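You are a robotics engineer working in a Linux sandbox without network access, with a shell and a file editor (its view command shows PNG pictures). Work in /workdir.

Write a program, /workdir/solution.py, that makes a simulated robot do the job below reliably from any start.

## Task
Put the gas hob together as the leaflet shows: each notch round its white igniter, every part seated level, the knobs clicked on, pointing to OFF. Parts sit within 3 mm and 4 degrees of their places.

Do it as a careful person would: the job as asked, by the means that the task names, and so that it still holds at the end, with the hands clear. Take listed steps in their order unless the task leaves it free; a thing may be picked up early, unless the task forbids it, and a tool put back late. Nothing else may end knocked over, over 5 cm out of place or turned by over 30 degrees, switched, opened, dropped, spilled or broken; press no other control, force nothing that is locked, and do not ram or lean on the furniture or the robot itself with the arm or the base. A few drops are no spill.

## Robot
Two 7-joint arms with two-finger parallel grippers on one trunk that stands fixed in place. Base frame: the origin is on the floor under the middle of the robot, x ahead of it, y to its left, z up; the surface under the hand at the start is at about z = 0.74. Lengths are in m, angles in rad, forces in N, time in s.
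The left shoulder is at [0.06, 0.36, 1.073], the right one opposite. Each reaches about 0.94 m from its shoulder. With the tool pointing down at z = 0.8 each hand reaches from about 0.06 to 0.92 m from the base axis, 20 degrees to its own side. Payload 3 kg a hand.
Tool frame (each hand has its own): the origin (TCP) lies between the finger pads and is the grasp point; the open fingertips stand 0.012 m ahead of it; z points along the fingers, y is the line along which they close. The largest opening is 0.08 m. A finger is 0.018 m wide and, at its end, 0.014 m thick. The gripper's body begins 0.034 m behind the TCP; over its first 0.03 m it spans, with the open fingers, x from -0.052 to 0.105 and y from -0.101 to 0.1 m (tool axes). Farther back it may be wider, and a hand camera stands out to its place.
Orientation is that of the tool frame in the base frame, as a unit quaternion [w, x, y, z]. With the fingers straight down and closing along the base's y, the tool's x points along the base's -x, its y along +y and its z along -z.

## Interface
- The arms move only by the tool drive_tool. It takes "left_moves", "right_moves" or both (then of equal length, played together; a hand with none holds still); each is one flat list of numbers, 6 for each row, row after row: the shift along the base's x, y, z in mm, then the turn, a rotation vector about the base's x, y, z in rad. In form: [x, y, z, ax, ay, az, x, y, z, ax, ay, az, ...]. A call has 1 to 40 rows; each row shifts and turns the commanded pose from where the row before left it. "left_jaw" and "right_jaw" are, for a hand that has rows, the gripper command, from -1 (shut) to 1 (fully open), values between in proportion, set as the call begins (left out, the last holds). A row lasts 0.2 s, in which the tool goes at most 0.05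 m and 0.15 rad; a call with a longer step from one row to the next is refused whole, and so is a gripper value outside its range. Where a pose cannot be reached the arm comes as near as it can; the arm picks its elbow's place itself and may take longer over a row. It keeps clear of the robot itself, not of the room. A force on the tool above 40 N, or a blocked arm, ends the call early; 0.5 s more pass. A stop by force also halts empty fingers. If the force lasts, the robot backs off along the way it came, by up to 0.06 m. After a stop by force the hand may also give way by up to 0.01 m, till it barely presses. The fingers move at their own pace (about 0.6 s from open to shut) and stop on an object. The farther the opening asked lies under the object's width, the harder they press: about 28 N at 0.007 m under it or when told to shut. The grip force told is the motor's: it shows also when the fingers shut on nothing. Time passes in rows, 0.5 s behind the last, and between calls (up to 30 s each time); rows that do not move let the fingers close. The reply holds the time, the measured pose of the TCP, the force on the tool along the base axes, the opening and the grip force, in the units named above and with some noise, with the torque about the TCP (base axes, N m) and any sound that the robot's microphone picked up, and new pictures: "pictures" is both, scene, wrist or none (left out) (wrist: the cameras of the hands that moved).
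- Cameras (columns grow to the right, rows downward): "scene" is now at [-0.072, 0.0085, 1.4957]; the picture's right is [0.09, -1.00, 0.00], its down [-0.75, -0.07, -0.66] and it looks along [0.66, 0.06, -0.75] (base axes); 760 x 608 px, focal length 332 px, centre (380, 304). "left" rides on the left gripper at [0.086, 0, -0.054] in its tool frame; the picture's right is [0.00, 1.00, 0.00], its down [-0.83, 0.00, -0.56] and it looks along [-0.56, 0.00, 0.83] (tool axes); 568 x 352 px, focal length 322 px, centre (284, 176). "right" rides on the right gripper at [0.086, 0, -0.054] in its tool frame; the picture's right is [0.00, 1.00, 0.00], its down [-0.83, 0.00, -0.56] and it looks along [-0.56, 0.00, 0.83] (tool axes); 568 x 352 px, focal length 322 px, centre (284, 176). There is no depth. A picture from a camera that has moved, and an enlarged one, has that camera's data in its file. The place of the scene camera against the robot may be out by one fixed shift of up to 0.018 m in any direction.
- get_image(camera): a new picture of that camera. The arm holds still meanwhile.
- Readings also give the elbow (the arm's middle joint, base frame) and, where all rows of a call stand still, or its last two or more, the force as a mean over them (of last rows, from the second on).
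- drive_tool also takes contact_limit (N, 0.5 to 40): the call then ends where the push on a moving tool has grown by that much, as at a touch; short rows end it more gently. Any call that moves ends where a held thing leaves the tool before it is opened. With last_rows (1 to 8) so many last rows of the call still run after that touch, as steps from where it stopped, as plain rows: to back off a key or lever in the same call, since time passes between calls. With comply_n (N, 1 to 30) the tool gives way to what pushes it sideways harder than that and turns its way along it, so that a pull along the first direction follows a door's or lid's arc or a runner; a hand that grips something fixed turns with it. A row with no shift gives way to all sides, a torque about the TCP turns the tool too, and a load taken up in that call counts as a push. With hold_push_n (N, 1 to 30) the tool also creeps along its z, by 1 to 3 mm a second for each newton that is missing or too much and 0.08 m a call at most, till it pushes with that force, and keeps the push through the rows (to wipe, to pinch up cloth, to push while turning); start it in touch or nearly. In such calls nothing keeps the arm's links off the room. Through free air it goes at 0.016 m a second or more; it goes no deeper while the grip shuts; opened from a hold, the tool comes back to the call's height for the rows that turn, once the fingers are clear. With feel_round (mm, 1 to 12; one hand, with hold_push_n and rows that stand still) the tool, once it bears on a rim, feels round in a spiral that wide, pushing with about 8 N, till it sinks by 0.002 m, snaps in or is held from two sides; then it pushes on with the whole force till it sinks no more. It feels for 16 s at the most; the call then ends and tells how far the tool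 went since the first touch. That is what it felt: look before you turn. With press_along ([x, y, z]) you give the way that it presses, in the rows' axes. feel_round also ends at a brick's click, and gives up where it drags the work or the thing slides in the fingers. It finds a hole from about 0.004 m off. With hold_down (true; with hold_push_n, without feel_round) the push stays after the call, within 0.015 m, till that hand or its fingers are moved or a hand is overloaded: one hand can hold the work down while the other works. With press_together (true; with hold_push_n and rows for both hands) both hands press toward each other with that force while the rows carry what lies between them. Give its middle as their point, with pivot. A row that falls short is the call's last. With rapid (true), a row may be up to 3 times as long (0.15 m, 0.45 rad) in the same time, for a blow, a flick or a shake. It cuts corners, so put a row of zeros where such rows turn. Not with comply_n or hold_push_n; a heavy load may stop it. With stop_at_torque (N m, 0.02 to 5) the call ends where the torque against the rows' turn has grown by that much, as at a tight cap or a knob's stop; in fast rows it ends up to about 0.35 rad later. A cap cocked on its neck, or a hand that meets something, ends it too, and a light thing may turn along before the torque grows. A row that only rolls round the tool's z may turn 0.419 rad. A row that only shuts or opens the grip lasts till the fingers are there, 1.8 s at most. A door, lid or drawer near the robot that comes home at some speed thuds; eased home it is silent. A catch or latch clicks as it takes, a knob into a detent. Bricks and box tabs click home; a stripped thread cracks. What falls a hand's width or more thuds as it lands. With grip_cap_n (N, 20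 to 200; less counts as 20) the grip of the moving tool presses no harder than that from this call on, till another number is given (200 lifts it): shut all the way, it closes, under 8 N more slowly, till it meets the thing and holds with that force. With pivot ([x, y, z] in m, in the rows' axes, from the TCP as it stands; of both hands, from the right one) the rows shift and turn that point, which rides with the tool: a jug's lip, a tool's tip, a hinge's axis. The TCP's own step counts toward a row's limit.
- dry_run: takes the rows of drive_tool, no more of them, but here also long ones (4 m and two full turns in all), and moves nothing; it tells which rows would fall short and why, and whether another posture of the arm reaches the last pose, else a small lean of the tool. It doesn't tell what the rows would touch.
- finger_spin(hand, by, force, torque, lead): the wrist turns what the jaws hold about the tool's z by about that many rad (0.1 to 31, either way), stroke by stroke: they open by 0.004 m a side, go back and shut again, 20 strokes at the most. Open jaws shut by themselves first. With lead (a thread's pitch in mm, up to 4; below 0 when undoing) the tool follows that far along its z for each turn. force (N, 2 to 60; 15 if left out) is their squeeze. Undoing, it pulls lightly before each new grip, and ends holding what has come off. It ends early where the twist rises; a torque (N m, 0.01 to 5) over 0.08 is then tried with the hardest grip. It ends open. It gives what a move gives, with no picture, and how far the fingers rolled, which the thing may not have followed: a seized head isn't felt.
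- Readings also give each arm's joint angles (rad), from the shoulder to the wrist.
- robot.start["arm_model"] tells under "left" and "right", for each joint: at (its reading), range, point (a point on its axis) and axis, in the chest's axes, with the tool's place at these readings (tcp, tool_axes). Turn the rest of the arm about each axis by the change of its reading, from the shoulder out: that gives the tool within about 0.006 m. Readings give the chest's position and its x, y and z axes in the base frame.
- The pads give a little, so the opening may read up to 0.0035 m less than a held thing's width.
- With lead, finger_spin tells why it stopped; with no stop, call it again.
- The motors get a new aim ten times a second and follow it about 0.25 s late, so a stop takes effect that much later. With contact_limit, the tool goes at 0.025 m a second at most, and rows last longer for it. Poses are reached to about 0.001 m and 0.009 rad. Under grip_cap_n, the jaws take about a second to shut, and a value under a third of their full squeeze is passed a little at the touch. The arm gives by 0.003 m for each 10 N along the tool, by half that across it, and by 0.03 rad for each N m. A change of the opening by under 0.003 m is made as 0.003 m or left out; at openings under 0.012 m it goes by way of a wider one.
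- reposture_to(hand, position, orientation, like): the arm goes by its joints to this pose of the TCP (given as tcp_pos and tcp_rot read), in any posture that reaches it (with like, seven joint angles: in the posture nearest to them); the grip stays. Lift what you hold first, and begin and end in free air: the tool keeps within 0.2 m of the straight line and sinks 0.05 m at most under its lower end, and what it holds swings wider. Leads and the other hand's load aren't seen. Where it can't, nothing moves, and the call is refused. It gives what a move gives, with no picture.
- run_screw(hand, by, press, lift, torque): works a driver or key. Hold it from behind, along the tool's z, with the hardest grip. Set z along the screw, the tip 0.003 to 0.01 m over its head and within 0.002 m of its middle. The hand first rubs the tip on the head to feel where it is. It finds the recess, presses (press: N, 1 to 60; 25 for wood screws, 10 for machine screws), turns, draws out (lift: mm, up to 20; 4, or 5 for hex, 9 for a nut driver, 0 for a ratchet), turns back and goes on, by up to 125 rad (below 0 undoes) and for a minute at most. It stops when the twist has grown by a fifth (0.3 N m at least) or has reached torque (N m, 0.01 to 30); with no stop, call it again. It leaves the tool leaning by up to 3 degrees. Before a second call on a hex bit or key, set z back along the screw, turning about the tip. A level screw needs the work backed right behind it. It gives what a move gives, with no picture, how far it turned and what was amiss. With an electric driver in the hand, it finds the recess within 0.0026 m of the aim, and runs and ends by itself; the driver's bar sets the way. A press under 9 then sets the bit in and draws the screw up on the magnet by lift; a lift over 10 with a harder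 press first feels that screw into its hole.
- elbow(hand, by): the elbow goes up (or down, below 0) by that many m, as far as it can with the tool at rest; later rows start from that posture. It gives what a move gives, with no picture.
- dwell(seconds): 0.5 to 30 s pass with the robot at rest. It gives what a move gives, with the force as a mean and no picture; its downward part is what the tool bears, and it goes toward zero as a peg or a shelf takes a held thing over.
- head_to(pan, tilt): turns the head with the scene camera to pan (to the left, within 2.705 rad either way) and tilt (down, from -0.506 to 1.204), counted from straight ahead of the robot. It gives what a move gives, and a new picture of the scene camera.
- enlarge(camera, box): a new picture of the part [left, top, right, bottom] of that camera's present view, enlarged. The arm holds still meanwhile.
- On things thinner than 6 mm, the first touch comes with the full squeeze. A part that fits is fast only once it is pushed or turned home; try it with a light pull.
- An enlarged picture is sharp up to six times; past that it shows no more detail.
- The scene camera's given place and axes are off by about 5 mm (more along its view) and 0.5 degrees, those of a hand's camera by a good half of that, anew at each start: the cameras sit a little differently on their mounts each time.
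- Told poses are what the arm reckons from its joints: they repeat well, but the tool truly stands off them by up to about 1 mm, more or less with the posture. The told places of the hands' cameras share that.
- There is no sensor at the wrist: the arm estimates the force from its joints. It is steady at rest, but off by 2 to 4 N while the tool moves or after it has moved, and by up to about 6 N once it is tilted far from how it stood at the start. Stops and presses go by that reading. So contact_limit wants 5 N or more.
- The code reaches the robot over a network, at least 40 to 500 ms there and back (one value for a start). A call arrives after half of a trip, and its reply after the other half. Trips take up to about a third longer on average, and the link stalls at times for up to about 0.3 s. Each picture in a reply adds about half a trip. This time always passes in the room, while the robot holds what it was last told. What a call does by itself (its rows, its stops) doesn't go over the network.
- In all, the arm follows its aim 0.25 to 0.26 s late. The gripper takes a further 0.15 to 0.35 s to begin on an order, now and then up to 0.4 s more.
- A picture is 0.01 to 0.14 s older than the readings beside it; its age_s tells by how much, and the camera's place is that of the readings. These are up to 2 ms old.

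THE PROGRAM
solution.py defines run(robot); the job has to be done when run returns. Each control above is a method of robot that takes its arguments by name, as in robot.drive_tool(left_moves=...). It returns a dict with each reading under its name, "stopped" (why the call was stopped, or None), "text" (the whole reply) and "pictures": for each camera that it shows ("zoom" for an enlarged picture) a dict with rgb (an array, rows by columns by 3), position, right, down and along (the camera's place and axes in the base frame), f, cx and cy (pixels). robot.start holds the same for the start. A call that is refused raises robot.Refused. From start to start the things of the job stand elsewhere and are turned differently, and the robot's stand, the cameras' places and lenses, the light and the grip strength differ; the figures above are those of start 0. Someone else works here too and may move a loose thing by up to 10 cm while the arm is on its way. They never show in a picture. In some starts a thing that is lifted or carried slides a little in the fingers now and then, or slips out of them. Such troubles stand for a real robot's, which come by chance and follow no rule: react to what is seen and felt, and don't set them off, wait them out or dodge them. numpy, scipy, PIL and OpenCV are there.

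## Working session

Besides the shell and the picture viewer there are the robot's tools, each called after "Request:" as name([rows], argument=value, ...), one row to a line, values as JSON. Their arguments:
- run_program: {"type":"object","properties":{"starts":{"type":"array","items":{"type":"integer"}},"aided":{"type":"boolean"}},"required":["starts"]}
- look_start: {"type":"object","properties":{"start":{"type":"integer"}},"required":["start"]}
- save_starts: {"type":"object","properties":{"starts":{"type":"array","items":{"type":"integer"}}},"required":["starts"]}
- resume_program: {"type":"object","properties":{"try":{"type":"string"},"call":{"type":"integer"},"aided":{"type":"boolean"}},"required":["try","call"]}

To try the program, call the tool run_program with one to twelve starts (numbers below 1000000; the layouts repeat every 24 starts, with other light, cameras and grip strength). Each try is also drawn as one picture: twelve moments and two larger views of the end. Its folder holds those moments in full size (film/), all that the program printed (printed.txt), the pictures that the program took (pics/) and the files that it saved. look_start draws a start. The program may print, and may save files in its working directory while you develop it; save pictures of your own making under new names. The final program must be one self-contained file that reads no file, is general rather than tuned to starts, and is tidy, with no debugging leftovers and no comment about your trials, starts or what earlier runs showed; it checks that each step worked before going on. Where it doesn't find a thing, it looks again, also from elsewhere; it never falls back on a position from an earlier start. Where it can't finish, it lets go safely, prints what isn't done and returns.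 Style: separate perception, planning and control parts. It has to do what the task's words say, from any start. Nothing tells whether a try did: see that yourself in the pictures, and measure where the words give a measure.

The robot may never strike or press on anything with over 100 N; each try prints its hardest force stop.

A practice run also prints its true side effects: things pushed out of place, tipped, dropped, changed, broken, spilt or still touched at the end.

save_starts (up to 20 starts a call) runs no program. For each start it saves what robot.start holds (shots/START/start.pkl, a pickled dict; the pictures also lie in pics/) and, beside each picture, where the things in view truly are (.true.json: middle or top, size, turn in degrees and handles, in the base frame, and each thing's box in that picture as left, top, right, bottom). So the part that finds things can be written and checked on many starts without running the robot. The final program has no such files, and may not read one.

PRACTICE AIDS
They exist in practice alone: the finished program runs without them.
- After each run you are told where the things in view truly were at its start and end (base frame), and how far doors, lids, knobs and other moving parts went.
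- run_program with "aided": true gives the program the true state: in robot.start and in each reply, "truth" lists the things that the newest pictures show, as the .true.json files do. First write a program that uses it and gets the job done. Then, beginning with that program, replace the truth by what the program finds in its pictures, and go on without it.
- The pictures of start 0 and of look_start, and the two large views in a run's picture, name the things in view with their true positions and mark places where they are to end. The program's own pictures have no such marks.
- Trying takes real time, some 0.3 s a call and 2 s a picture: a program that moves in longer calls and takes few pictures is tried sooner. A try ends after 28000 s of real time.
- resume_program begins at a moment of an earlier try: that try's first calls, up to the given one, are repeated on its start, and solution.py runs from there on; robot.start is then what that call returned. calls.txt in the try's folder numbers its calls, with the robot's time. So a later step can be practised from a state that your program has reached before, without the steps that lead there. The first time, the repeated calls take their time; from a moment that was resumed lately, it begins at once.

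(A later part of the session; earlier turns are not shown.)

Request:
run_program(starts=[208,209,210,211,212,213,214,215], aided=false)

```text
start 208: the program ran to its end; ended at 965 s after 548 calls; force stops 0; side effects: none; picture: runs/038_start208/film.png
truly, at the start (base frame, m): wok burner base middle [0.615, -0.227, 0.752], turned -65.0 degrees; brass flame ring middle [0.807, 0.675, 0.748], turned -88.0 degrees; black ring cap middle [0.602, 0.676, 0.745], turned -101.0 degrees; brass inner crown middle [0.424, -0.179, 0.749], turned -89.0 degrees; wok burner cap middle [0.473, -0.243, 0.746], turned -105.0 degrees; large burner crown middle [0.64, -0.365, 0.75], turned -128.0 degrees; large burner cap middle [0.758, -0.398, 0.746], turned -70.0 degrees; small burner crown middle [0.64, -0.485, 0.75], turned -120.0 degrees; small burner cap middle [0.876, -0.385, 0.746], turned -80.0 degrees; knob bezel middle [0.403, -0.29, 0.744], turned -82.0 degrees; knob bezel middle [0.414, -0.416, 0.744], turned -73.0 degrees; knob bezel middle [0.447, -0.49, 0.744], turned -107.0 degrees; large pan support middle [0.539, 0.456, 0.768], turned -95.0 degrees; small pan support middle [0.792, 0.471, 0.768], turned -89.0 degrees; small pan support middle [0.838, -0.236, 0.768], turned -97.0 degrees; coffee pot ring middle [0.444, 0.666, 0.746], turned -81.0 degrees
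truly, at the end (base frame, m): wok burner base middle [0.705, 0.201, 0.794], turned -91.0 degrees; brass flame ring middle [0.704, 0.201, 0.802], turned -63.0 degrees; black ring cap middle [0.704, 0.2, 0.809], turned -104.0 degrees; brass inner crown middle [0.705, 0.201, 0.807], turned -18.0 degrees; wok burner cap middle [0.705, 0.2, 0.817], turned -108.0 degrees; large burner crown middle [0.725, -0.016, 0.792], turned -90.0 degrees; large burner cap middle [0.725, -0.015, 0.802], turned -74.0 degrees; small burner crown middle [0.525, -0.015, 0.792], turned -90.0 degrees; small burner cap middle [0.524, -0.015, 0.802], turned -54.0 degrees; knob bezel middle [0.469, 0.131, 0.784], turned -115.0 degrees; knob bezel middle [0.469, 0.199, 0.784], turned -29.0 degrees; knob bezel middle [0.469, 0.27, 0.784], turned -105.0 degrees; large pan support middle [0.705, 0.201, 0.808], turned -90.0 degrees; small pan support middle [0.725, -0.015, 0.808], turned -90.0 degrees; small pan support middle [0.525, -0.015, 0.808], turned -90.0 degrees; coffee pot ring middle [0.524, -0.015, 0.835], turned -90.0 degrees
Setback with the wok burner base: the wok burner base isn't where it was.
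Setback with the middle knob: the control knob doesn't sit right.
The hob is put together.

start 209: the program ran to its end; ended at 976 s after 470 calls; force stops 0; side effects: none; picture: runs/038_start209/film.png
truly, at the start (base frame, m): wok burner base middle [0.641, -0.222, 0.752], turned -59.0 degrees; brass flame ring middle [0.784, 0.676, 0.748], turned -52.0 degrees; black ring cap middle [0.617, 0.689, 0.745], turned -99.0 degrees; brass inner crown middle [0.475, -0.182, 0.749], turned -86.0 degrees; wok burner cap middle [0.408, -0.263, 0.746], turned -98.0 degrees; large burner crown middle [0.619, -0.365, 0.75], turned -150.0 degrees; large burner cap middle [0.753, -0.44, 0.746], turned -106.0 degrees; small burner crown middle [0.622, -0.515, 0.75], turned -95.0 degrees; small burner cap middle [0.904, -0.403, 0.746], turned -98.0 degrees; knob bezel middle [0.408, -0.345, 0.744], turned -91.0 degrees; knob bezel middle [0.441, -0.411, 0.744], turned -84.0 degrees; knob bezel middle [0.435, -0.48, 0.744], turned -89.0 degrees; large pan support middle [0.517, 0.451, 0.768], turned -94.0 degrees; small pan support middle [0.829, 0.457, 0.768], turned -85.0 degrees; small pan support middle [0.857, -0.245, 0.768], turned -98.0 degrees; coffee pot ring middle [0.472, 0.659, 0.746], turned -76.0 degrees
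truly, at the end (base frame, m): wok burner base middle [0.705, 0.201, 0.794], turned -91.0 degrees; brass flame ring middle [0.705, 0.201, 0.802], turned -12.0 degrees; black ring cap middle [0.704, 0.2, 0.809], turned -103.0 degrees; brass inner crown middle [0.705, 0.201, 0.807], turned -16.0 degrees; wok burner cap middle [0.706, 0.201, 0.817], turned -86.0 degrees; large burner crown middle [0.725, -0.015, 0.792], turned -90.0 degrees; large burner cap middle [0.725, -0.015, 0.802], turned -124.0 degrees; small burner crown middle [0.524, -0.015, 0.792], turned -90.0 degrees; small burner cap middle [0.525, -0.016, 0.802], turned -146.0 degrees; knob bezel middle [0.47, 0.13, 0.784], turned -46.0 degrees; knob bezel middle [0.469, 0.199, 0.784], turned -38.0 degrees; knob bezel middle [0.469, 0.27, 0.784], turned -118.0 degrees; large pan support middle [0.705, 0.2, 0.808], turned -90.0 degrees; small pan support middle [0.725, -0.014, 0.808], turned 180.0 degrees; small pan support middle [0.525, -0.015, 0.808], turned -90.0 degrees; coffee pot ring middle [0.524, -0.015, 0.835], turned -90.0 degrees
Setback with the large burner crown: the grip on the large burner crown is wrong.
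Setback with the large burner crown: the large burner crown isn't where it was.
The hob is put together.

start 210: the program ran to its end; ended at 877 s after 458 calls; force stops 1, the hardest at 40 N; side effects: none; picture: runs/038_start210/film.png
truly, at the start (base frame, m): wok burner base middle [0.649, -0.228, 0.752], turned -60.0 degrees; brass flame ring middle [0.81, 0.663, 0.748], turned -112.0 degrees; black ring cap middle [0.645, 0.693, 0.745], turned -89.0 degrees; brass inner crown middle [0.446, -0.181, 0.749], turned -116.0 degrees; wok burner cap middle [0.518, -0.266, 0.746], turned -78.0 degrees; large burner crown middle [0.64, -0.365, 0.75], turned -128.0 degrees; large burner cap middle [0.753, -0.424, 0.746], turned -87.0 degrees; small burner crown middle [0.651, -0.511, 0.75], turned -132.0 degrees; small burner cap middle [0.886, -0.448, 0.746], turned -71.0 degrees; knob bezel middle [0.448, -0.347, 0.744], turned -81.0 degrees; knob bezel middle [0.433, -0.421, 0.744], turned -90.0 degrees; knob bezel middle [0.403, -0.498, 0.744], turned -74.0 degrees; large pan support middle [0.536, 0.458, 0.768], turned -97.0 degrees; small pan support middle [0.868, 0.436, 0.768], turned -88.0 degrees; small pan support middle [0.897, -0.25, 0.768], turned -74.0 degrees; coffee pot ring middle [0.467, 0.682, 0.746], turned -126.0 degrees
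truly, at the end (base frame, m): wok burner base middle [0.705, 0.199, 0.794], turned -90.0 degrees; brass flame ring middle [0.704, 0.199, 0.802], turned -87.0 degrees; black ring cap middle [0.705, 0.199, 0.809], turned -91.0 degrees; wok burner cap middle [0.705, 0.199, 0.817], turned -52.0 degrees; large burner crown middle [0.724, -0.015, 0.792], turned -90.0 degrees; large burner cap middle [0.725, -0.015, 0.802], turned -91.0 degrees; small burner crown middle [0.524, -0.015, 0.792], turned -90.0 degrees; small burner cap middle [0.525, -0.015, 0.802], turned -59.0 degrees; knob bezel middle [0.47, 0.199, 0.784], turned -36.0 degrees; knob bezel middle [0.469, 0.13, 0.784], turned -45.0 degrees; knob bezel middle [0.469, 0.271, 0.784], turned -74.0 degrees; large pan support middle [0.705, 0.199, 0.808], turned -90.0 degrees; small pan support middle [0.725, -0.015, 0.808], turned -90.0 degrees; small pan support middle [0.525, -0.015, 0.808], turned 0.0 degrees; coffee pot ring middle [0.524, -0.015, 0.835], turned -90.0 degrees; control knob middle [0.47, 0.13, 0.8], turned -91.0 degrees
The hob is put together.

start 211: the program ran to its end; ended at 894 s after 474 calls; force stops 0; side effects: none; picture: runs/038_start211/film.png
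truly, at the start (base frame, m): wok burner base middle [0.612, -0.226, 0.752], turned -75.0 degrees; brass flame ring middle [0.816, 0.669, 0.748], turned -108.0 degrees; black ring cap middle [0.593, 0.642, 0.745], turned -83.0 degrees; brass inner crown middle [0.464, -0.182, 0.749], turned -72.0 degrees; wok burner cap middle [0.397, -0.175, 0.746], turned -105.0 degrees; large burner crown middle [0.666, -0.367, 0.75], turned -110.0 degrees; large burner cap middle [0.766, -0.441, 0.746], turned -87.0 degrees; small burner crown middle [0.643, -0.478, 0.75], turned -87.0 degrees; small burner cap middle [0.904, -0.411, 0.746], turned -69.0 degrees; knob bezel middle [0.429, -0.263, 0.744], turned -83.0 degrees; knob bezel middle [0.426, -0.398, 0.744], turned -125.0 degrees; knob bezel middle [0.436, -0.512, 0.744], turned -103.0 degrees; large pan support middle [0.528, 0.45, 0.768], turned -95.0 degrees; small pan support middle [0.814, 0.446, 0.768], turned -85.0 degrees; small pan support middle [0.851, -0.243, 0.768], turned -78.0 degrees; coffee pot ring middle [0.429, 0.65, 0.746], turned -124.0 degrees
truly, at the end (base frame, m): wok burner base middle [0.705, 0.201, 0.794], turned -91.0 degrees; brass flame ring middle [0.704, 0.201, 0.802], turned -85.0 degrees; black ring cap middle [0.704, 0.201, 0.809], turned -88.0 degrees; brass inner crown middle [0.705, 0.2, 0.807], turned 10.0 degrees; wok burner cap middle [0.705, 0.2, 0.817], turned -18.0 degrees; large burner crown middle [0.724, -0.015, 0.792], turned -90.0 degrees; large burner cap middle [0.725, -0.015, 0.802], turned 74.0 degrees; small burner crown middle [0.524, -0.015, 0.792], turned -90.0 degrees; small burner cap middle [0.524, -0.015, 0.802], turned 152.0 degrees; knob bezel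 middle [0.47, 0.269, 0.784], turned -83.0 degrees; knob bezel middle [0.47, 0.129, 0.784], turned -80.0 degrees; knob bezel middle [0.47, 0.199, 0.784], turned -58.0 degrees; large pan support middle [0.705, 0.2, 0.808], turned -90.0 degrees; small pan support middle [0.725, -0.015, 0.808], turned 180.0 degrees; small pan support middle [0.524, -0.015, 0.808], turned -90.0 degrees; coffee pot ring middle [0.524, -0.015, 0.835], turned -90.0 degrees
Setback with the large burner crown: the grip on the large burner crown is wrong.
Setback with the large burner crown: the large burner crown isn't where it was.
The hob is put together.

start 212: the program ran to its end; ended at 856 s after 451 calls; force stops 0; side effects: none; picture: runs/038_start212/film.png
truly, at the start (base frame, m): wok burner base middle [0.621, -0.234, 0.752], turned -63.0 degrees; brass flame ring middle [0.773, 0.663, 0.748], turned -109.0 degrees; black ring cap middle [0.607, 0.666, 0.745], turned -112.0 degrees; brass inner crown middle [0.497, -0.181, 0.749], turned -79.0 degrees; wok burner cap middle [0.472, -0.25, 0.746], turned -107.0 degrees; large burner crown middle [0.64, -0.365, 0.75], turned -128.0 degrees; large burner cap middle [0.754, -0.426, 0.746], turned -73.0 degrees; small burner crown middle [0.633, -0.495, 0.75], turned -132.0 degrees; small burner cap middle [0.878, -0.388, 0.746], turned -97.0 degrees; knob bezel middle [0.402, -0.32, 0.744], turned -74.0 degrees; knob bezel middle [0.402, -0.399, 0.744], turned -96.0 degrees; knob bezel middle [0.447, -0.486, 0.744], turned -69.0 degrees; large pan support middle [0.505, 0.452, 0.768], turned -96.0 degrees; small pan support middle [0.848, 0.449, 0.768], turned -81.0 degrees; small pan support middle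 [0.839, -0.243, 0.768], turned -99.0 degrees; coffee pot ring middle [0.455, 0.626, 0.746], turned -95.0 degrees
truly, at the end (base frame, m): wok burner base middle [0.705, 0.199, 0.794], turned -90.0 degrees; brass flame ring middle [0.704, 0.199, 0.802], turned -97.0 degrees; black ring cap middle [0.705, 0.2, 0.809], turned -116.0 degrees; brass inner crown middle [0.705, 0.198, 0.807], turned -9.0 degrees; wok burner cap middle [0.706, 0.199, 0.817], turned -81.0 degrees; large burner crown middle [0.725, -0.015, 0.792], turned -90.0 degrees; large burner cap middle [0.725, -0.015, 0.802], turned 73.0 degrees; small burner crown middle [0.525, -0.015, 0.792], turned -90.0 degrees; small burner cap middle [0.526, -0.015, 0.802], turned -71.0 degrees; knob bezel middle [0.47, 0.129, 0.784], turned -30.0 degrees; knob bezel middle [0.469, 0.199, 0.784], turned -51.0 degrees; knob bezel middle [0.469, 0.27, 0.784], turned -69.0 degrees; large pan support middle [0.705, 0.2, 0.808], turned -90.0 degrees; small pan support middle [0.525, -0.015, 0.808], turned -90.0 degrees; small pan support middle [0.726, -0.015, 0.808], turned -90.0 degrees; coffee pot ring middle [0.524, -0.015, 0.835], turned -91.0 degrees
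The hob is put together.

start 213: the program ran to its end; ended at 882 s after 499 calls; force stops 0; side effects: none; picture: runs/038_start213/film.png
truly, at the start (base frame, m): wok burner base middle [0.645, -0.248, 0.752], turned -87.0 degrees; brass flame ring middle [0.912, 0.596, 0.748], turned -97.0 degrees; black ring cap middle [0.701, 0.652, 0.745], turned -114.0 degrees; brass inner crown middle [0.506, -0.189, 0.749], turned -92.0 degrees; wok burner cap middle [0.406, -0.206, 0.746], turned -57.0 degrees; large burner crown middle [0.64, -0.365, 0.75], turned -128.0 degrees; large burner cap middle [0.754, -0.433, 0.746], turned -103.0 degrees; small burner crown middle [0.628, -0.484, 0.75], turned -108.0 degrees; small burner cap middle [0.878, -0.398, 0.746], turned -77.0 degrees; knob bezel middle [0.443, -0.339, 0.744], turned -68.0 degrees; knob bezel middle [0.422, -0.418, 0.744], turned -82.0 degrees; knob bezel middle [0.439, -0.506, 0.744], turned -68.0 degrees; large pan support middle [0.492, 0.454, 0.768], turned -82.0 degrees; small pan support middle [0.842, 0.427, 0.768], turned -91.0 degrees; small pan support middle [0.831, -0.238, 0.768], turned -92.0 degrees; coffee pot ring middle [0.51, 0.639, 0.746], turned -79.0 degrees
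truly, at the end (base frame, m): wok burner base middle [0.704, 0.199, 0.794], turned -91.0 degrees; brass flame ring middle [0.704, 0.2, 0.802], turned 40.0 degrees; black ring cap middle [0.705, 0.2, 0.809], turned -120.0 degrees; wok burner cap middle [0.706, 0.199, 0.817], turned -1.0 degrees; large burner crown middle [0.725, -0.015, 0.792], turned -90.0 degrees; large burner cap middle [0.725, -0.015, 0.802], turned -106.0 degrees; small burner crown middle [0.525, -0.015, 0.792], turned -90.0 degrees; small burner cap middle [0.526, -0.015, 0.802], turned -51.0 degrees; knob bezel middle [0.469, 0.27, 0.784], turned -68.0 degrees; knob bezel middle [0.47, 0.2, 0.784], turned -36.0 degrees; knob bezel middle [0.469, 0.129, 0.784], turned -24.0 degrees; large pan support middle [0.706, 0.2, 0.808], turned -90.0 degrees; small pan support middle [0.526, -0.015, 0.808], turned -90.0 degrees; small pan support middle [0.726, -0.015, 0.808], turned -90.0 degrees; coffee pot ring middle [0.525, -0.015, 0.835], turned -90.0 degrees; control knob middle [0.47, 0.27, 0.8], turned -90.0 degrees
Setback with the coffee pot ring: the left hand didn't arrive: stopped in row 6 (left hand): the held thing left the tool; the commanded pose is now the measured one.
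The hob is put together.

start 214: the program ran to its end; ended at 835 s after 466 calls; force stops 2, the hardest at 40 N; side effects: none; picture: runs/038_start214/film.png
truly, at the start (base frame, m): wok burner base middle [0.641, -0.238, 0.752], turned -75.0 degrees; brass flame ring middle [0.792, 0.639, 0.748], turned -76.0 degrees; black ring cap middle [0.627, 0.689, 0.745], turned -92.0 degrees; brass inner crown middle [0.518, -0.173, 0.749], turned -60.0 degrees; wok burner cap middle [0.519, -0.253, 0.746], turned -83.0 degrees; large burner crown middle [0.617, -0.365, 0.75], turned -114.0 degrees; large burner cap middle [0.755, -0.438, 0.746], turned -102.0 degrees; small burner crown middle [0.613, -0.496, 0.75], turned -113.0 degrees; small burner cap middle [0.869, -0.4, 0.746], turned -88.0 degrees; knob bezel middle [0.441, -0.277, 0.744], turned -109.0 degrees; knob bezel middle [0.424, -0.407, 0.744], turned -93.0 degrees; knob bezel middle [0.399, -0.491, 0.744], turned -103.0 degrees; large pan support middle [0.481, 0.46, 0.768], turned -97.0 degrees; small pan support middle [0.73, 0.45, 0.768], turned -107.0 degrees; small pan support middle [0.896, -0.247, 0.768], turned -81.0 degrees; coffee pot ring middle [0.461, 0.67, 0.746], turned -118.0 degrees
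truly, at the end (base frame, m): wok burner base middle [0.705, 0.199, 0.794], turned -89.0 degrees; brass flame ring middle [0.705, 0.2, 0.802], turned -28.0 degrees; black ring cap middle [0.704, 0.2, 0.809], turned -98.0 degrees; wok burner cap middle [0.705, 0.199, 0.817], turned -71.0 degrees; large burner crown middle [0.724, -0.015, 0.792], turned -90.0 degrees; large burner cap middle [0.724, -0.016, 0.802], turned -106.0 degrees; small burner crown middle [0.525, -0.015, 0.792], turned -89.0 degrees; small burner cap middle [0.525, -0.015, 0.802], turned -76.0 degrees; knob bezel middle [0.469, 0.27, 0.784], turned -106.0 degrees; knob bezel middle [0.47, 0.129, 0.784], turned 27.0 degrees; knob bezel middle [0.469, 0.199, 0.784], turned -58.0 degrees; large pan support middle [0.705, 0.2, 0.808], turned -90.0 degrees; small pan support middle [0.725, -0.015, 0.808], turned -90.0 degrees; small pan support middle [0.525, -0.015, 0.808], turned 0.0 degrees; coffee pot ring middle [0.525, -0.015, 0.835], turned -90.0 degrees; control knob middle [0.47, 0.27, 0.8], turned -91.0 degrees
Setback with the right bezel: the fingers met something on their way to the knob bezel.
Setback with the right bezel: the knob bezel isn't where it was.
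The hob is put together.

start 215: the program ran to its end; ended at 903 s after 466 calls; force stops 0; side effects: none; picture: runs/038_start215/film.png
truly, at the start (base frame, m): wok burner base middle [0.622, -0.229, 0.752], turned -46.0 degrees; brass flame ring middle [0.771, 0.685, 0.748], turned -119.0 degrees; black ring cap middle [0.608, 0.643, 0.745], turned -102.0 degrees; brass inner crown middle [0.464, -0.166, 0.749], turned -101.0 degrees; wok burner cap middle [0.482, -0.257, 0.746], turned -82.0 degrees; large burner crown middle [0.64, -0.365, 0.75], turned -128.0 degrees; large burner cap middle [0.768, -0.404, 0.746], turned -84.0 degrees; small burner crown middle [0.652, -0.511, 0.75], turned -101.0 degrees; small burner cap middle [0.893, -0.401, 0.746], turned -66.0 degrees; knob bezel middle [0.403, -0.323, 0.744], turned -91.0 degrees; knob bezel middle [0.409, -0.394, 0.744], turned -108.0 degrees; knob bezel middle [0.422, -0.494, 0.744], turned -97.0 degrees; large pan support middle [0.546, 0.436, 0.768], turned -90.0 degrees; small pan support middle [0.812, 0.427, 0.768], turned -88.0 degrees; small pan support middle [0.828, -0.254, 0.768], turned -82.0 degrees; coffee pot ring middle [0.431, 0.657, 0.746], turned -66.0 degrees
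truly, at the end (base frame, m): wok burner base middle [0.704, 0.201, 0.794], turned -90.0 degrees; brass flame ring middle [0.704, 0.201, 0.802], turned -107.0 degrees; black ring cap middle [0.705, 0.201, 0.809], turned -90.0 degrees; wok burner cap middle [0.706, 0.2, 0.817], turned -85.0 degrees; large burner crown middle [0.724, -0.015, 0.792], turned -90.0 degrees; large burner cap middle [0.724, -0.015, 0.802], turned 93.0 degrees; small burner crown middle [0.524, -0.015, 0.792], turned -90.0 degrees; small burner cap middle [0.525, -0.014, 0.802], turned 140.0 degrees; knob bezel middle [0.47, 0.129, 0.784], turned -62.0 degrees; knob bezel middle [0.469, 0.199, 0.784], turned -32.0 degrees; knob bezel middle [0.469, 0.269, 0.784], turned -97.0 degrees; large pan support middle [0.706, 0.2, 0.808], turned -90.0 degrees; small pan support middle [0.725, -0.015, 0.808], turned 180.0 degrees; small pan support middle [0.524, -0.015, 0.808], turned -90.0 degrees; coffee pot ring middle [0.524, -0.016, 0.835], turned -90.0 degrees; control knob middle [0.47, 0.2, 0.8], turned -90.0 degrees
Setback with the large burner cap: the large burner cap isn't where it was.
The hob is put together.
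```

```bash
cd /workdir && md5sum solution.py && wc -l solution.py && python3 dev/knobs.py 038
```

```text
f4f9280aa54d463acd4b4e3f856762c6  solution.py
2059 solution.py
038_start208 | q0.57 xy 0.3 z +0.3 turn +0.4 | q0.62 xy 0.3 z +0.5 turn +0.1 | q0.54 xy 0.8 z +0.2 turn -0.4
038_start209 | q0.58 xy 0.3 z +0.2 turn +0.8 | q0.63 xy 0.2 z +0.3 turn -0.4 | q0.54 xy 0.9 z +0.1 turn -0.2
038_start210 | q0.61 xy 0.5 z +0.5 turn +1.0 | q0.64 xy 0.3 z +0.6 turn -0.0 | q0.55 xy 0.5 z +0.6 turn -0.0
038_start211 | q0.57 xy 0.9 z -0.8 turn +0.3 | q0.61 xy 0.8 z -0.6 turn -0.1 | q0.55 xy 1.4 z -0.8 turn -1.0
038_start212 | q0.60 xy 0.3 z +0.2 turn +0.9 | q0.61 xy 0.3 z +0.2 turn -0.2 | q0.55 xy 1.0 z -0.2 turn -0.6
038_start213 | q0.57 xy 0.6 z -0.1 turn +0.9 | q0.65 xy 0.4 z -0.1 turn +0.2 | q0.54 xy 0.7 z +0.0 turn -0.2
038_start214 | q0.61 xy 0.2 z +0.5 turn +0.1 | q0.65 xy 0.1 z +0.6 turn +0.1 | q0.58 xy 0.5 z +0.4 turn -0.4
038_start215 | q0.53 xy 0.6 z -0.5 turn +0.3 | q0.56 xy 0.4 z -0.1 turn +0.8 | q0.51 xy 1.3 z -0.5 turn -0.0
```

View /tmp/knobs.png

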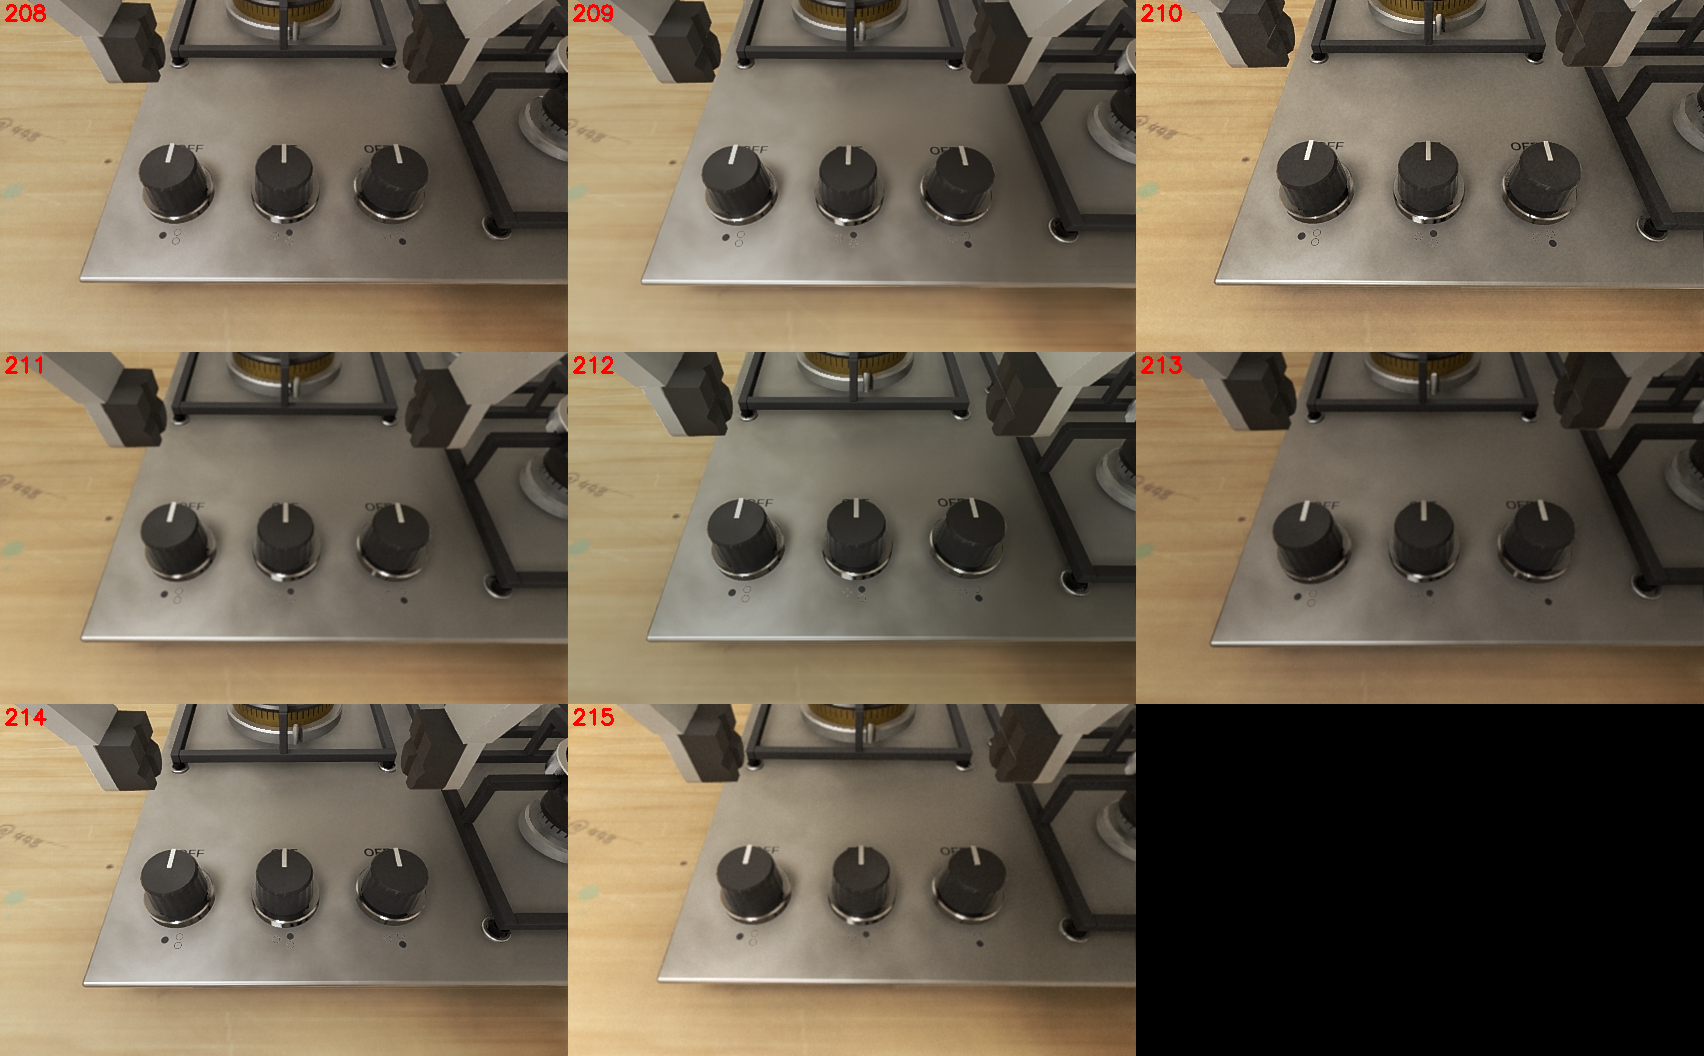

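Request:
run_program(starts=[216,217,218,219,220,221,222,223])

```text
start 216: the program ran to its end; ended at 830 s after 467 calls; force stops 1, the hardest at 40 N; side effects: none; picture: runs/039_start216/film.png
truly, at the start (base frame, m): wok burner base middle [0.664, -0.23, 0.752], turned -58.0 degrees; brass flame ring middle [0.781, 0.656, 0.748], turned -101.0 degrees; black ring cap middle [0.636, 0.69, 0.745], turned -100.0 degrees; brass inner crown middle [0.474, -0.2, 0.749], turned -64.0 degrees; wok burner cap middle [0.502, -0.269, 0.746], turned -93.0 degrees; large burner crown middle [0.64, -0.365, 0.75], turned -128.0 degrees; large burner cap middle [0.764, -0.434, 0.746], turned -95.0 degrees; small burner crown middle [0.615, -0.474, 0.75], turned -120.0 degrees; small burner cap middle [0.901, -0.4, 0.746], turned -93.0 degrees; knob bezel middle [0.416, -0.306, 0.744], turned -108.0 degrees; knob bezel middle [0.429, -0.408, 0.744], turned -94.0 degrees; knob bezel middle [0.434, -0.491, 0.744], turned -108.0 degrees; large pan support middle [0.518, 0.449, 0.768], turned -84.0 degrees; small pan support middle [0.844, 0.451, 0.768], turned -69.0 degrees; small pan support middle [0.909, -0.244, 0.768], turned -78.0 degrees; coffee pot ring middle [0.483, 0.642, 0.746], turned -89.0 degrees
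truly, at the end (base frame, m): wok burner base middle [0.705, 0.199, 0.794], turned -92.0 degrees; brass flame ring middle [0.705, 0.2, 0.802], turned -75.0 degrees; black ring cap middle [0.704, 0.2, 0.809], turned -87.0 degrees; brass inner crown middle [0.705, 0.199, 0.807], turned -8.0 degrees; wok burner cap middle [0.705, 0.199, 0.817], turned -82.0 degrees; large burner crown middle [0.725, -0.015, 0.792], turned -90.0 degrees; large burner cap middle [0.725, -0.015, 0.802], turned -84.0 degrees; small burner crown middle [0.525, -0.015, 0.792], turned -90.0 degrees; small burner cap middle [0.524, -0.015, 0.802], turned -97.0 degrees; knob bezel middle [0.469, 0.269, 0.784], turned -107.0 degrees; knob bezel middle [0.469, 0.199, 0.784], turned -50.0 degrees; knob bezel middle [0.47, 0.129, 0.784], turned -62.0 degrees; large pan support middle [0.705, 0.2, 0.808], turned -90.0 degrees; small pan support middle [0.725, -0.015, 0.808], turned -90.0 degrees; small pan support middle [0.526, -0.015, 0.808], turned 0.0 degrees; coffee pot ring middle [0.525, -0.016, 0.835], turned -90.0 degrees
The hob is put together.

start 217: the program ran to its end; ended at 904 s after 487 calls; force stops 1, the hardest at 40 N; side effects: none; picture: runs/039_start217/film.png
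truly, at the start (base frame, m): wok burner base middle [0.629, -0.222, 0.752], turned -55.0 degrees; brass flame ring middle [0.867, 0.641, 0.748], turned -105.0 degrees; black ring cap middle [0.633, 0.692, 0.745], turned -103.0 degrees; brass inner crown middle [0.457, -0.173, 0.749], turned -61.0 degrees; wok burner cap middle [0.445, -0.237, 0.746], turned -81.0 degrees; large burner crown middle [0.64, -0.365, 0.75], turned -128.0 degrees; large burner cap middle [0.767, -0.422, 0.746], turned -79.0 degrees; small burner crown middle [0.61, -0.48, 0.75], turned -129.0 degrees; small burner cap middle [0.89, -0.397, 0.746], turned -111.0 degrees; knob bezel middle [0.412, -0.304, 0.744], turned -81.0 degrees; knob bezel middle [0.412, -0.378, 0.744], turned -98.0 degrees; knob bezel middle [0.412, -0.495, 0.744], turned -88.0 degrees; large pan support middle [0.5, 0.457, 0.768], turned -80.0 degrees; small pan support middle [0.827, 0.461, 0.768], turned -90.0 degrees; small pan support middle [0.901, -0.235, 0.768], turned -99.0 degrees; coffee pot ring middle [0.472, 0.665, 0.746], turned -79.0 degrees
truly, at the end (base frame, m): wok burner base middle [0.705, 0.199, 0.794], turned -90.0 degrees; brass flame ring middle [0.706, 0.199, 0.802], turned 13.0 degrees; black ring cap middle [0.705, 0.2, 0.809], turned -106.0 degrees; wok burner cap middle [0.705, 0.2, 0.817], turned -85.0 degrees; large burner crown middle [0.724, -0.016, 0.792], turned -90.0 degrees; large burner cap middle [0.726, -0.016, 0.802], turned -85.0 degrees; small burner crown middle [0.525, -0.015, 0.792], turned -90.0 degrees; small burner cap middle [0.525, -0.015, 0.802], turned -131.0 degrees; knob bezel middle [0.47, 0.2, 0.784], turned -3.0 degrees; knob bezel middle [0.469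, 0.13, 0.784], turned -68.0 degrees; knob bezel middle [0.469, 0.27, 0.784], turned -88.0 degrees; large pan support middle [0.705, 0.2, 0.808], turned -90.0 degrees; small pan support middle [0.726, -0.015, 0.808], turned -90.0 degrees; small pan support middle [0.525, -0.015, 0.808], turned 0.0 degrees; coffee pot ring middle [0.525, -0.015, 0.835], turned -90.0 degrees; control knob middle [0.47, 0.27, 0.8], turned -91.0 degrees
The hob is put together.

start 218: the program ran to its end; ended at 947 s after 479 calls; force stops 1, the hardest at 40 N; side effects: none; picture: runs/039_start218/film.png
truly, at the start (base frame, m): wok burner base middle [0.667, -0.18, 0.752], turned -66.0 degrees; brass flame ring middle [0.835, 0.728, 0.748], turned -97.0 degrees; black ring cap middle [0.699, 0.71, 0.745], turned -89.0 degrees; brass inner crown middle [0.441, -0.117, 0.749], turned -89.0 degrees; wok burner cap middle [0.535, -0.142, 0.746], turned -99.0 degrees; large burner crown middle [0.69, -0.315, 0.75], turned -128.0 degrees; large burner cap middle [0.816, -0.397, 0.746], turned -101.0 degrees; small burner crown middle [0.672, -0.453, 0.75], turned -151.0 degrees; small burner cap middle [0.911, -0.374, 0.746], turned -81.0 degrees; knob bezel middle [0.444, -0.177, 0.744], turned -93.0 degrees; knob bezel middle [0.457, -0.255, 0.744], turned -125.0 degrees; knob bezel middle [0.491, -0.365, 0.744], turned -100.0 degrees; large pan support middle [0.593, 0.499, 0.768], turned -86.0 degrees; small pan support middle [0.865, 0.503, 0.768], turned -80.0 degrees; small pan support middle [0.905, -0.205, 0.768], turned -105.0 degrees; coffee pot ring middle [0.514, 0.704, 0.746], turned -112.0 degrees
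truly, at the end (base frame, m): wok burner base middle [0.756, 0.25, 0.794], turned -91.0 degrees; brass flame ring middle [0.755, 0.251, 0.802], turned 35.0 degrees; black ring cap middle [0.755, 0.25, 0.809], turned -94.0 degrees; brass inner crown middle [0.756, 0.251, 0.807], turned -3.0 degrees; wok burner cap middle [0.755, 0.252, 0.817], turned -13.0 degrees; large burner crown middle [0.775, 0.035, 0.792], turned -90.0 degrees; large burner cap middle [0.775, 0.035, 0.802], turned -105.0 degrees; small burner crown middle [0.574, 0.035, 0.792], turned -90.0 degrees; small burner cap middle [0.574, 0.035, 0.802], turned 140.0 degrees; knob bezel middle [0.52, 0.25, 0.784], turned -92.0 degrees; knob bezel middle [0.519, 0.32, 0.784], turned -126.0 degrees; knob bezel middle [0.519, 0.18, 0.784], turned -56.0 degrees; large pan support middle [0.756, 0.25, 0.808], turned -90.0 degrees; small pan support middle [0.775, 0.035, 0.808], turned 180.0 degrees; small pan support middle [0.575, 0.035, 0.808], turned 0.0 degrees; coffee pot ring middle [0.575, 0.035, 0.835], turned -90.0 degrees
Setback with the large burner crown: the large burner crown isn't where it was.
The hob is put together.

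start 219: the program ran to its end; ended at 861 s after 489 calls; force stops 0; side effects: none; picture: runs/039_start219/film.png
truly, at the start (base frame, m): wok burner base middle [0.626, -0.223, 0.752], turned -75.0 degrees; brass flame ring middle [0.784, 0.629, 0.748], turned -80.0 degrees; black ring cap middle [0.612, 0.672, 0.745], turned -87.0 degrees; brass inner crown middle [0.471, -0.162, 0.749], turned -90.0 degrees; wok burner cap middle [0.424, -0.252, 0.746], turned -83.0 degrees; large burner crown middle [0.64, -0.365, 0.75], turned -128.0 degrees; large burner cap middle [0.75, -0.416, 0.746], turned -83.0 degrees; small burner crown middle [0.646, -0.508, 0.75], turned -148.0 degrees; small burner cap middle [0.883, -0.396, 0.746], turned -104.0 degrees; knob bezel middle [0.496, -0.27, 0.744], turned -95.0 degrees; knob bezel middle [0.443, -0.349, 0.744], turned -103.0 degrees; knob bezel middle [0.398, -0.495, 0.744], turned -88.0 degrees; large pan support middle [0.504, 0.464, 0.768], turned -95.0 degrees; small pan support middle [0.722, 0.451, 0.768], turned -90.0 degrees; small pan support middle [0.856, -0.239, 0.768], turned -99.0 degrees; coffee pot ring middle [0.415, 0.676, 0.746], turned -85.0 degrees
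truly, at the end (base frame, m): wok burner base middle [0.705, 0.201, 0.794], turned -91.0 degrees; brass flame ring middle [0.705, 0.2, 0.802], turned -146.0 degrees; black ring cap middle [0.706, 0.2, 0.809], turned -92.0 degrees; wok burner cap middle [0.704, 0.202, 0.817], turned -85.0 degrees; large burner crown middle [0.725, -0.015, 0.792], turned -90.0 degrees; large burner cap middle [0.725, -0.016, 0.802], turned -87.0 degrees; small burner crown middle [0.524, -0.016, 0.792], turned -90.0 degrees; small burner cap middle [0.525, -0.015, 0.802], turned 102.0 degrees; knob bezel middle [0.469, 0.27, 0.784], turned -95.0 degrees; knob bezel middle [0.469, 0.2, 0.784], turned -58.0 degrees; knob bezel middle [0.469, 0.129, 0.784], turned -42.0 degrees; large pan support middle [0.705, 0.2, 0.808], turned -90.0 degrees; small pan support middle [0.725, -0.015, 0.808], turned -90.0 degrees; small pan support middle [0.525, -0.015, 0.808], turned 0.0 degrees; coffee pot ring middle [0.524, -0.015, 0.835], turned -90.0 degrees; control knob middle [0.47, 0.27, 0.8], turned -90.0 degrees
Setback with the small burner cap: the right hand didn't arrive: stopped in row 4 (right hand): the held thing left the tool; the commanded pose is now the measured one.
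The hob is put together.

start 220: the program ran to its end; ended at 901 s after 476 calls; force stops 0; side effects: none; picture: runs/039_start220/film.png
truly, at the start (base frame, m): wok burner base middle [0.624, -0.131, 0.752], turned -69.0 degrees; brass flame ring middle [0.854, 0.75, 0.748], turned -102.0 degrees; black ring cap middle [0.646, 0.787, 0.745], turned -85.0 degrees; brass inner crown middle [0.43, -0.07, 0.749], turned -109.0 degrees; wok burner cap middle [0.466, -0.155, 0.746], turned -65.0 degrees; large burner crown middle [0.64, -0.265, 0.75], turned -128.0 degrees; large burner cap middle [0.764, -0.325, 0.746], turned -94.0 degrees; small burner crown middle [0.639, -0.402, 0.75], turned -123.0 degrees; small burner cap middle [0.883, -0.34, 0.746], turned -84.0 degrees; knob bezel middle [0.414, -0.24, 0.744], turned -76.0 degrees; knob bezel middle [0.416, -0.312, 0.744], turned -85.0 degrees; knob bezel middle [0.438, -0.422, 0.744], turned -74.0 degrees; large pan support middle [0.52, 0.572, 0.768], turned -90.0 degrees; small pan support middle [0.792, 0.553, 0.768], turned -105.0 degrees; small pan support middle [0.834, -0.139, 0.768], turned -87.0 degrees; coffee pot ring middle [0.44, 0.772, 0.746], turned -80.0 degrees
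truly, at the end (base frame, m): wok burner base middle [0.705, 0.3, 0.794], turned -90.0 degrees; brass flame ring middle [0.705, 0.3, 0.802], turned 31.0 degrees; black ring cap middle [0.705, 0.3, 0.809], turned -103.0 degrees; wok burner cap middle [0.705, 0.299, 0.817], turned -69.0 degrees; large burner crown middle [0.724, 0.085, 0.792], turned -90.0 degrees; large burner cap middle [0.725, 0.084, 0.802], turned -82.0 degrees; small burner crown middle [0.525, 0.085, 0.792], turned -90.0 degrees; small burner cap middle [0.526, 0.085, 0.802], turned -72.0 degrees; knob bezel middle [0.469, 0.371, 0.784], turned -46.0 degrees; knob bezel middle [0.469, 0.3, 0.784], turned -101.0 degrees; knob bezel middle [0.469, 0.229, 0.784], turned -45.0 degrees; large pan support middle [0.706, 0.301, 0.808], turned -90.0 degrees; small pan support middle [0.726, 0.085, 0.808], turned -91.0 degrees; small pan support middle [0.525, 0.084, 0.808], turned 0.0 degrees; coffee pot ring middle [0.524, 0.084, 0.835], turned -90.0 degrees; control knob middle [0.47, 0.37, 0.8], turned -91.0 degrees
The hob is put together.

start 221: the program ran to its end; ended at 1086 s after 500 calls; force stops 0; side effects: none; picture: runs/039_start221/film.png
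truly, at the start (base frame, m): wok burner base middle [0.63, -0.217, 0.752], turned -69.0 degrees; brass flame ring middle [0.753, 0.642, 0.748], turned -89.0 degrees; black ring cap middle [0.618, 0.63, 0.745], turned -87.0 degrees; brass inner crown middle [0.428, -0.185, 0.749], turned -107.0 degrees; wok burner cap middle [0.433, -0.259, 0.746], turned -79.0 degrees; large burner crown middle [0.623, -0.368, 0.75], turned -110.0 degrees; large burner cap middle [0.76, -0.425, 0.746], turned -96.0 degrees; small burner crown middle [0.657, -0.473, 0.75], turned -117.0 degrees; small burner cap middle [0.927, -0.403, 0.746], turned -65.0 degrees; knob bezel middle [0.457, -0.33, 0.744], turned -80.0 degrees; knob bezel middle [0.43, -0.404, 0.744], turned -122.0 degrees; knob bezel middle [0.439, -0.527, 0.744], turned -82.0 degrees; large pan support middle [0.534, 0.451, 0.768], turned -89.0 degrees; small pan support middle [0.818, 0.445, 0.768], turned -100.0 degrees; small pan support middle [0.829, -0.259, 0.768], turned -85.0 degrees; coffee pot ring middle [0.446, 0.646, 0.746], turned -120.0 degrees
truly, at the end (base frame, m): wok burner base middle [0.705, 0.199, 0.794], turned -90.0 degrees; brass flame ring middle [0.705, 0.199, 0.802], turned -92.0 degrees; black ring cap middle [0.705, 0.2, 0.809], turned -71.0 degrees; brass inner crown middle [0.705, 0.198, 0.807], turned -35.0 degrees; wok burner cap middle [0.706, 0.199, 0.817], turned -84.0 degrees; large burner crown middle [0.724, -0.015, 0.792], turned -90.0 degrees; large burner cap middle [0.725, -0.015, 0.802], turned -114.0 degrees; small burner crown middle [0.525, -0.015, 0.792], turned -90.0 degrees; small burner cap middle [0.525, -0.015, 0.802], turned 142.0 degrees; knob bezel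 middle [0.47, 0.199, 0.784], turned -34.0 degrees; knob bezel middle [0.469, 0.13, 0.784], turned -81.0 degrees; knob bezel middle [0.469, 0.27, 0.784], turned -81.0 degrees; large pan support middle [0.707, 0.2, 0.808], turned -90.0 degrees; small pan support middle [0.725, -0.015, 0.808], turned -90.0 degrees; small pan support middle [0.525, -0.015, 0.808], turned -90.0 degrees; coffee pot ring middle [0.525, -0.015, 0.835], turned -90.0 degrees
Setback with the right knob: the control knob doesn't sit right.
Setback with the right knob: the control knob doesn't sit right.
The hob is put together.

start 222: the program ran to its end; ended at 1108 s after 574 calls; force stops 0; side effects: none; picture: runs/039_start222/film.png
truly, at the start (base frame, m): wok burner base middle [0.668, -0.186, 0.752], turned -79.0 degrees; brass flame ring middle [0.866, 0.697, 0.748], turned -119.0 degrees; black ring cap middle [0.666, 0.726, 0.745], turned -109.0 degrees; brass inner crown middle [0.55, -0.116, 0.749], turned -97.0 degrees; wok burner cap middle [0.497, -0.208, 0.746], turned -112.0 degrees; large burner crown middle [0.69, -0.315, 0.75], turned -128.0 degrees; large burner cap middle [0.809, -0.384, 0.746], turned -95.0 degrees; small burner crown middle [0.673, -0.454, 0.75], turned -136.0 degrees; small burner cap middle [0.905, -0.398, 0.746], turned -111.0 degrees; knob bezel middle [0.472, -0.293, 0.744], turned -104.0 degrees; knob bezel middle [0.507, -0.361, 0.744], turned -90.0 degrees; knob bezel middle [0.491, -0.472, 0.744], turned -68.0 degrees; large pan support middle [0.581, 0.494, 0.768], turned -87.0 degrees; small pan support middle [0.877, 0.504, 0.768], turned -101.0 degrees; small pan support middle [0.889, -0.201, 0.768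], turned -100.0 degrees; coffee pot ring middle [0.469, 0.715, 0.746], turned -90.0 degrees
truly, at the end (base frame, m): wok burner base middle [0.755, 0.251, 0.794], turned -89.0 degrees; brass flame ring middle [0.755, 0.249, 0.802], turned 1.0 degrees; black ring cap middle [0.756, 0.249, 0.809], turned -174.0 degrees; wok burner cap middle [0.755, 0.251, 0.817], turned -117.0 degrees; large burner crown middle [0.774, 0.035, 0.792], turned -90.0 degrees; large burner cap middle [0.774, 0.035, 0.802], turned -84.0 degrees; small burner crown middle [0.574, 0.035, 0.792], turned -90.0 degrees; small burner cap middle [0.575, 0.035, 0.802], turned 80.0 degrees; knob bezel middle [0.52, 0.32, 0.784], turned -74.0 degrees; knob bezel middle [0.519, 0.25, 0.784], turned -45.0 degrees; knob bezel middle [0.52, 0.179, 0.784], turned -23.0 degrees; large pan support middle [0.756, 0.25, 0.808], turned -90.0 degrees; small pan support middle [0.775, 0.035, 0.808], turned -90.0 degrees; small pan support middle [0.576, 0.035, 0.808], turned 0.0 degrees; coffee pot ring middle [0.575, 0.036, 0.835], turned -90.0 degrees; control knob middle [0.52, 0.32, 0.8], turned -91.0 degrees
The black ring cap has been shifted; it goes on again.
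Setback with the black ring cap: the fingers met something on their way to the black ring cap.
The hob is put together.

start 223: the program ran to its end; ended at 825 s after 469 calls; force stops 0; side effects: none; picture: runs/039_start223/film.png
truly, at the start (base frame, m): wok burner base middle [0.659, -0.227, 0.752], turned -81.0 degrees; brass flame ring middle [0.771, 0.672, 0.748], turned -106.0 degrees; black ring cap middle [0.611, 0.688, 0.745], turned -113.0 degrees; brass inner crown middle [0.453, -0.171, 0.749], turned -92.0 degrees; wok burner cap middle [0.519, -0.263, 0.746], turned -76.0 degrees; large burner crown middle [0.645, -0.368, 0.75], turned -99.0 degrees; large burner cap middle [0.764, -0.418, 0.746], turned -106.0 degrees; small burner crown middle [0.615, -0.469, 0.75], turned -117.0 degrees; small burner cap middle [0.934, -0.405, 0.746], turned -73.0 degrees; knob bezel middle [0.393, -0.239, 0.744], turned -87.0 degrees; knob bezel middle [0.439, -0.325, 0.744], turned -108.0 degrees; knob bezel middle [0.401, -0.448, 0.744], turned -92.0 degrees; large pan support middle [0.541, 0.456, 0.768], turned -97.0 degrees; small pan support middle [0.759, 0.465, 0.768], turned -87.0 degrees; small pan support middle [0.845, -0.245, 0.768], turned -94.0 degrees; coffee pot ring middle [0.46, 0.646, 0.746], turned -108.0 degrees
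truly, at the end (base frame, m): wok burner base middle [0.705, 0.199, 0.794], turned -90.0 degrees; brass flame ring middle [0.705, 0.198, 0.802], turned -78.0 degrees; black ring cap middle [0.705, 0.2, 0.809], turned -122.0 degrees; wok burner cap middle [0.706, 0.199, 0.817], turned -49.0 degrees; large burner crown middle [0.725, -0.015, 0.792], turned -90.0 degrees; large burner cap middle [0.725, -0.015, 0.802], turned -110.0 degrees; small burner crown middle [0.524, -0.015, 0.792], turned -90.0 degrees; small burner cap middle [0.525, -0.016, 0.802], turned 133.0 degrees; knob bezel middle [0.469, 0.269, 0.784], turned -87.0 degrees; knob bezel middle [0.469, 0.199, 0.784], turned -60.0 degrees; knob bezel middle [0.469, 0.13, 0.784], turned -48.0 degrees; large pan support middle [0.706, 0.2, 0.808], turned -90.0 degrees; small pan support middle [0.726, -0.015, 0.808], turned -90.0 degrees; small pan support middle [0.525, -0.015, 0.808], turned -90.0 degrees; coffee pot ring middle [0.525, -0.014, 0.835], turned -90.0 degrees; control knob middle [0.47, 0.2, 0.8], turned -90.0 degrees
The hob is put together.
```

```bash
cd /workdir && python3 dev/knobs.py 039; for s in 216 217 218 221 222; do echo == $s; grep -n -i -E "stop|force" runs/039_start$s/calls.txt | head -8 | cut -c1-260; done; ls runs/039_start221
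```

```text
039_start216 | q0.57 xy 0.5 z +0.2 turn +0.2 | q0.61 xy 0.6 z -0.0 turn +0.2 | q0.55 xy 0.8 z +0.2 turn -0.3
039_start217 | q0.62 xy 0.1 z +0.8 turn +0.0 | q0.65 xy 0.2 z +0.6 turn -0.0 | q0.55 xy 0.7 z +0.3 turn +0.1
039_start218 | q0.61 xy 0.1 z +0.5 turn -0.2 | q0.64 xy 0.1 z +0.5 turn -0.1 | q0.58 xy 0.5 z +0.5 turn -0.9
039_start219 | q0.55 xy 0.2 z +0.4 turn +0.1 | q0.61 xy 0.5 z +0.1 turn -0.1 | q0.50 xy 0.7 z +0.2 turn -0.8
039_start220 | q0.57 xy 0.4 z -0.2 turn -0.1 | q0.67 xy 0.4 z +0.1 turn -0.8 | q0.56 xy 0.6 z +0.1 turn -0.5
039_start221 | q0.59 xy 0.3 z +0.3 turn +1.0 | q0.61 xy 0.3 z +0.2 turn -0.5 | q0.56 xy 0.8 z +0.2 turn -0.2
039_start222 | q0.59 xy 0.6 z -0.2 turn +0.3 | q0.64 xy 0.2 z +0.0 turn +0.5 | q0.54 xy 0.6 z -0.3 turn -0.9
039_start223 | q0.60 xy 0.2 z +0.0 turn +0.8 | q0.67 xy 0.2 z +0.0 turn -0.5 | q0.58 xy 0.9 z -0.1 turn -0.7
== 216
== 217
== 218
== 221
== 222
calls.txt
film
film.png
pics
printed.txt
solution.py
```

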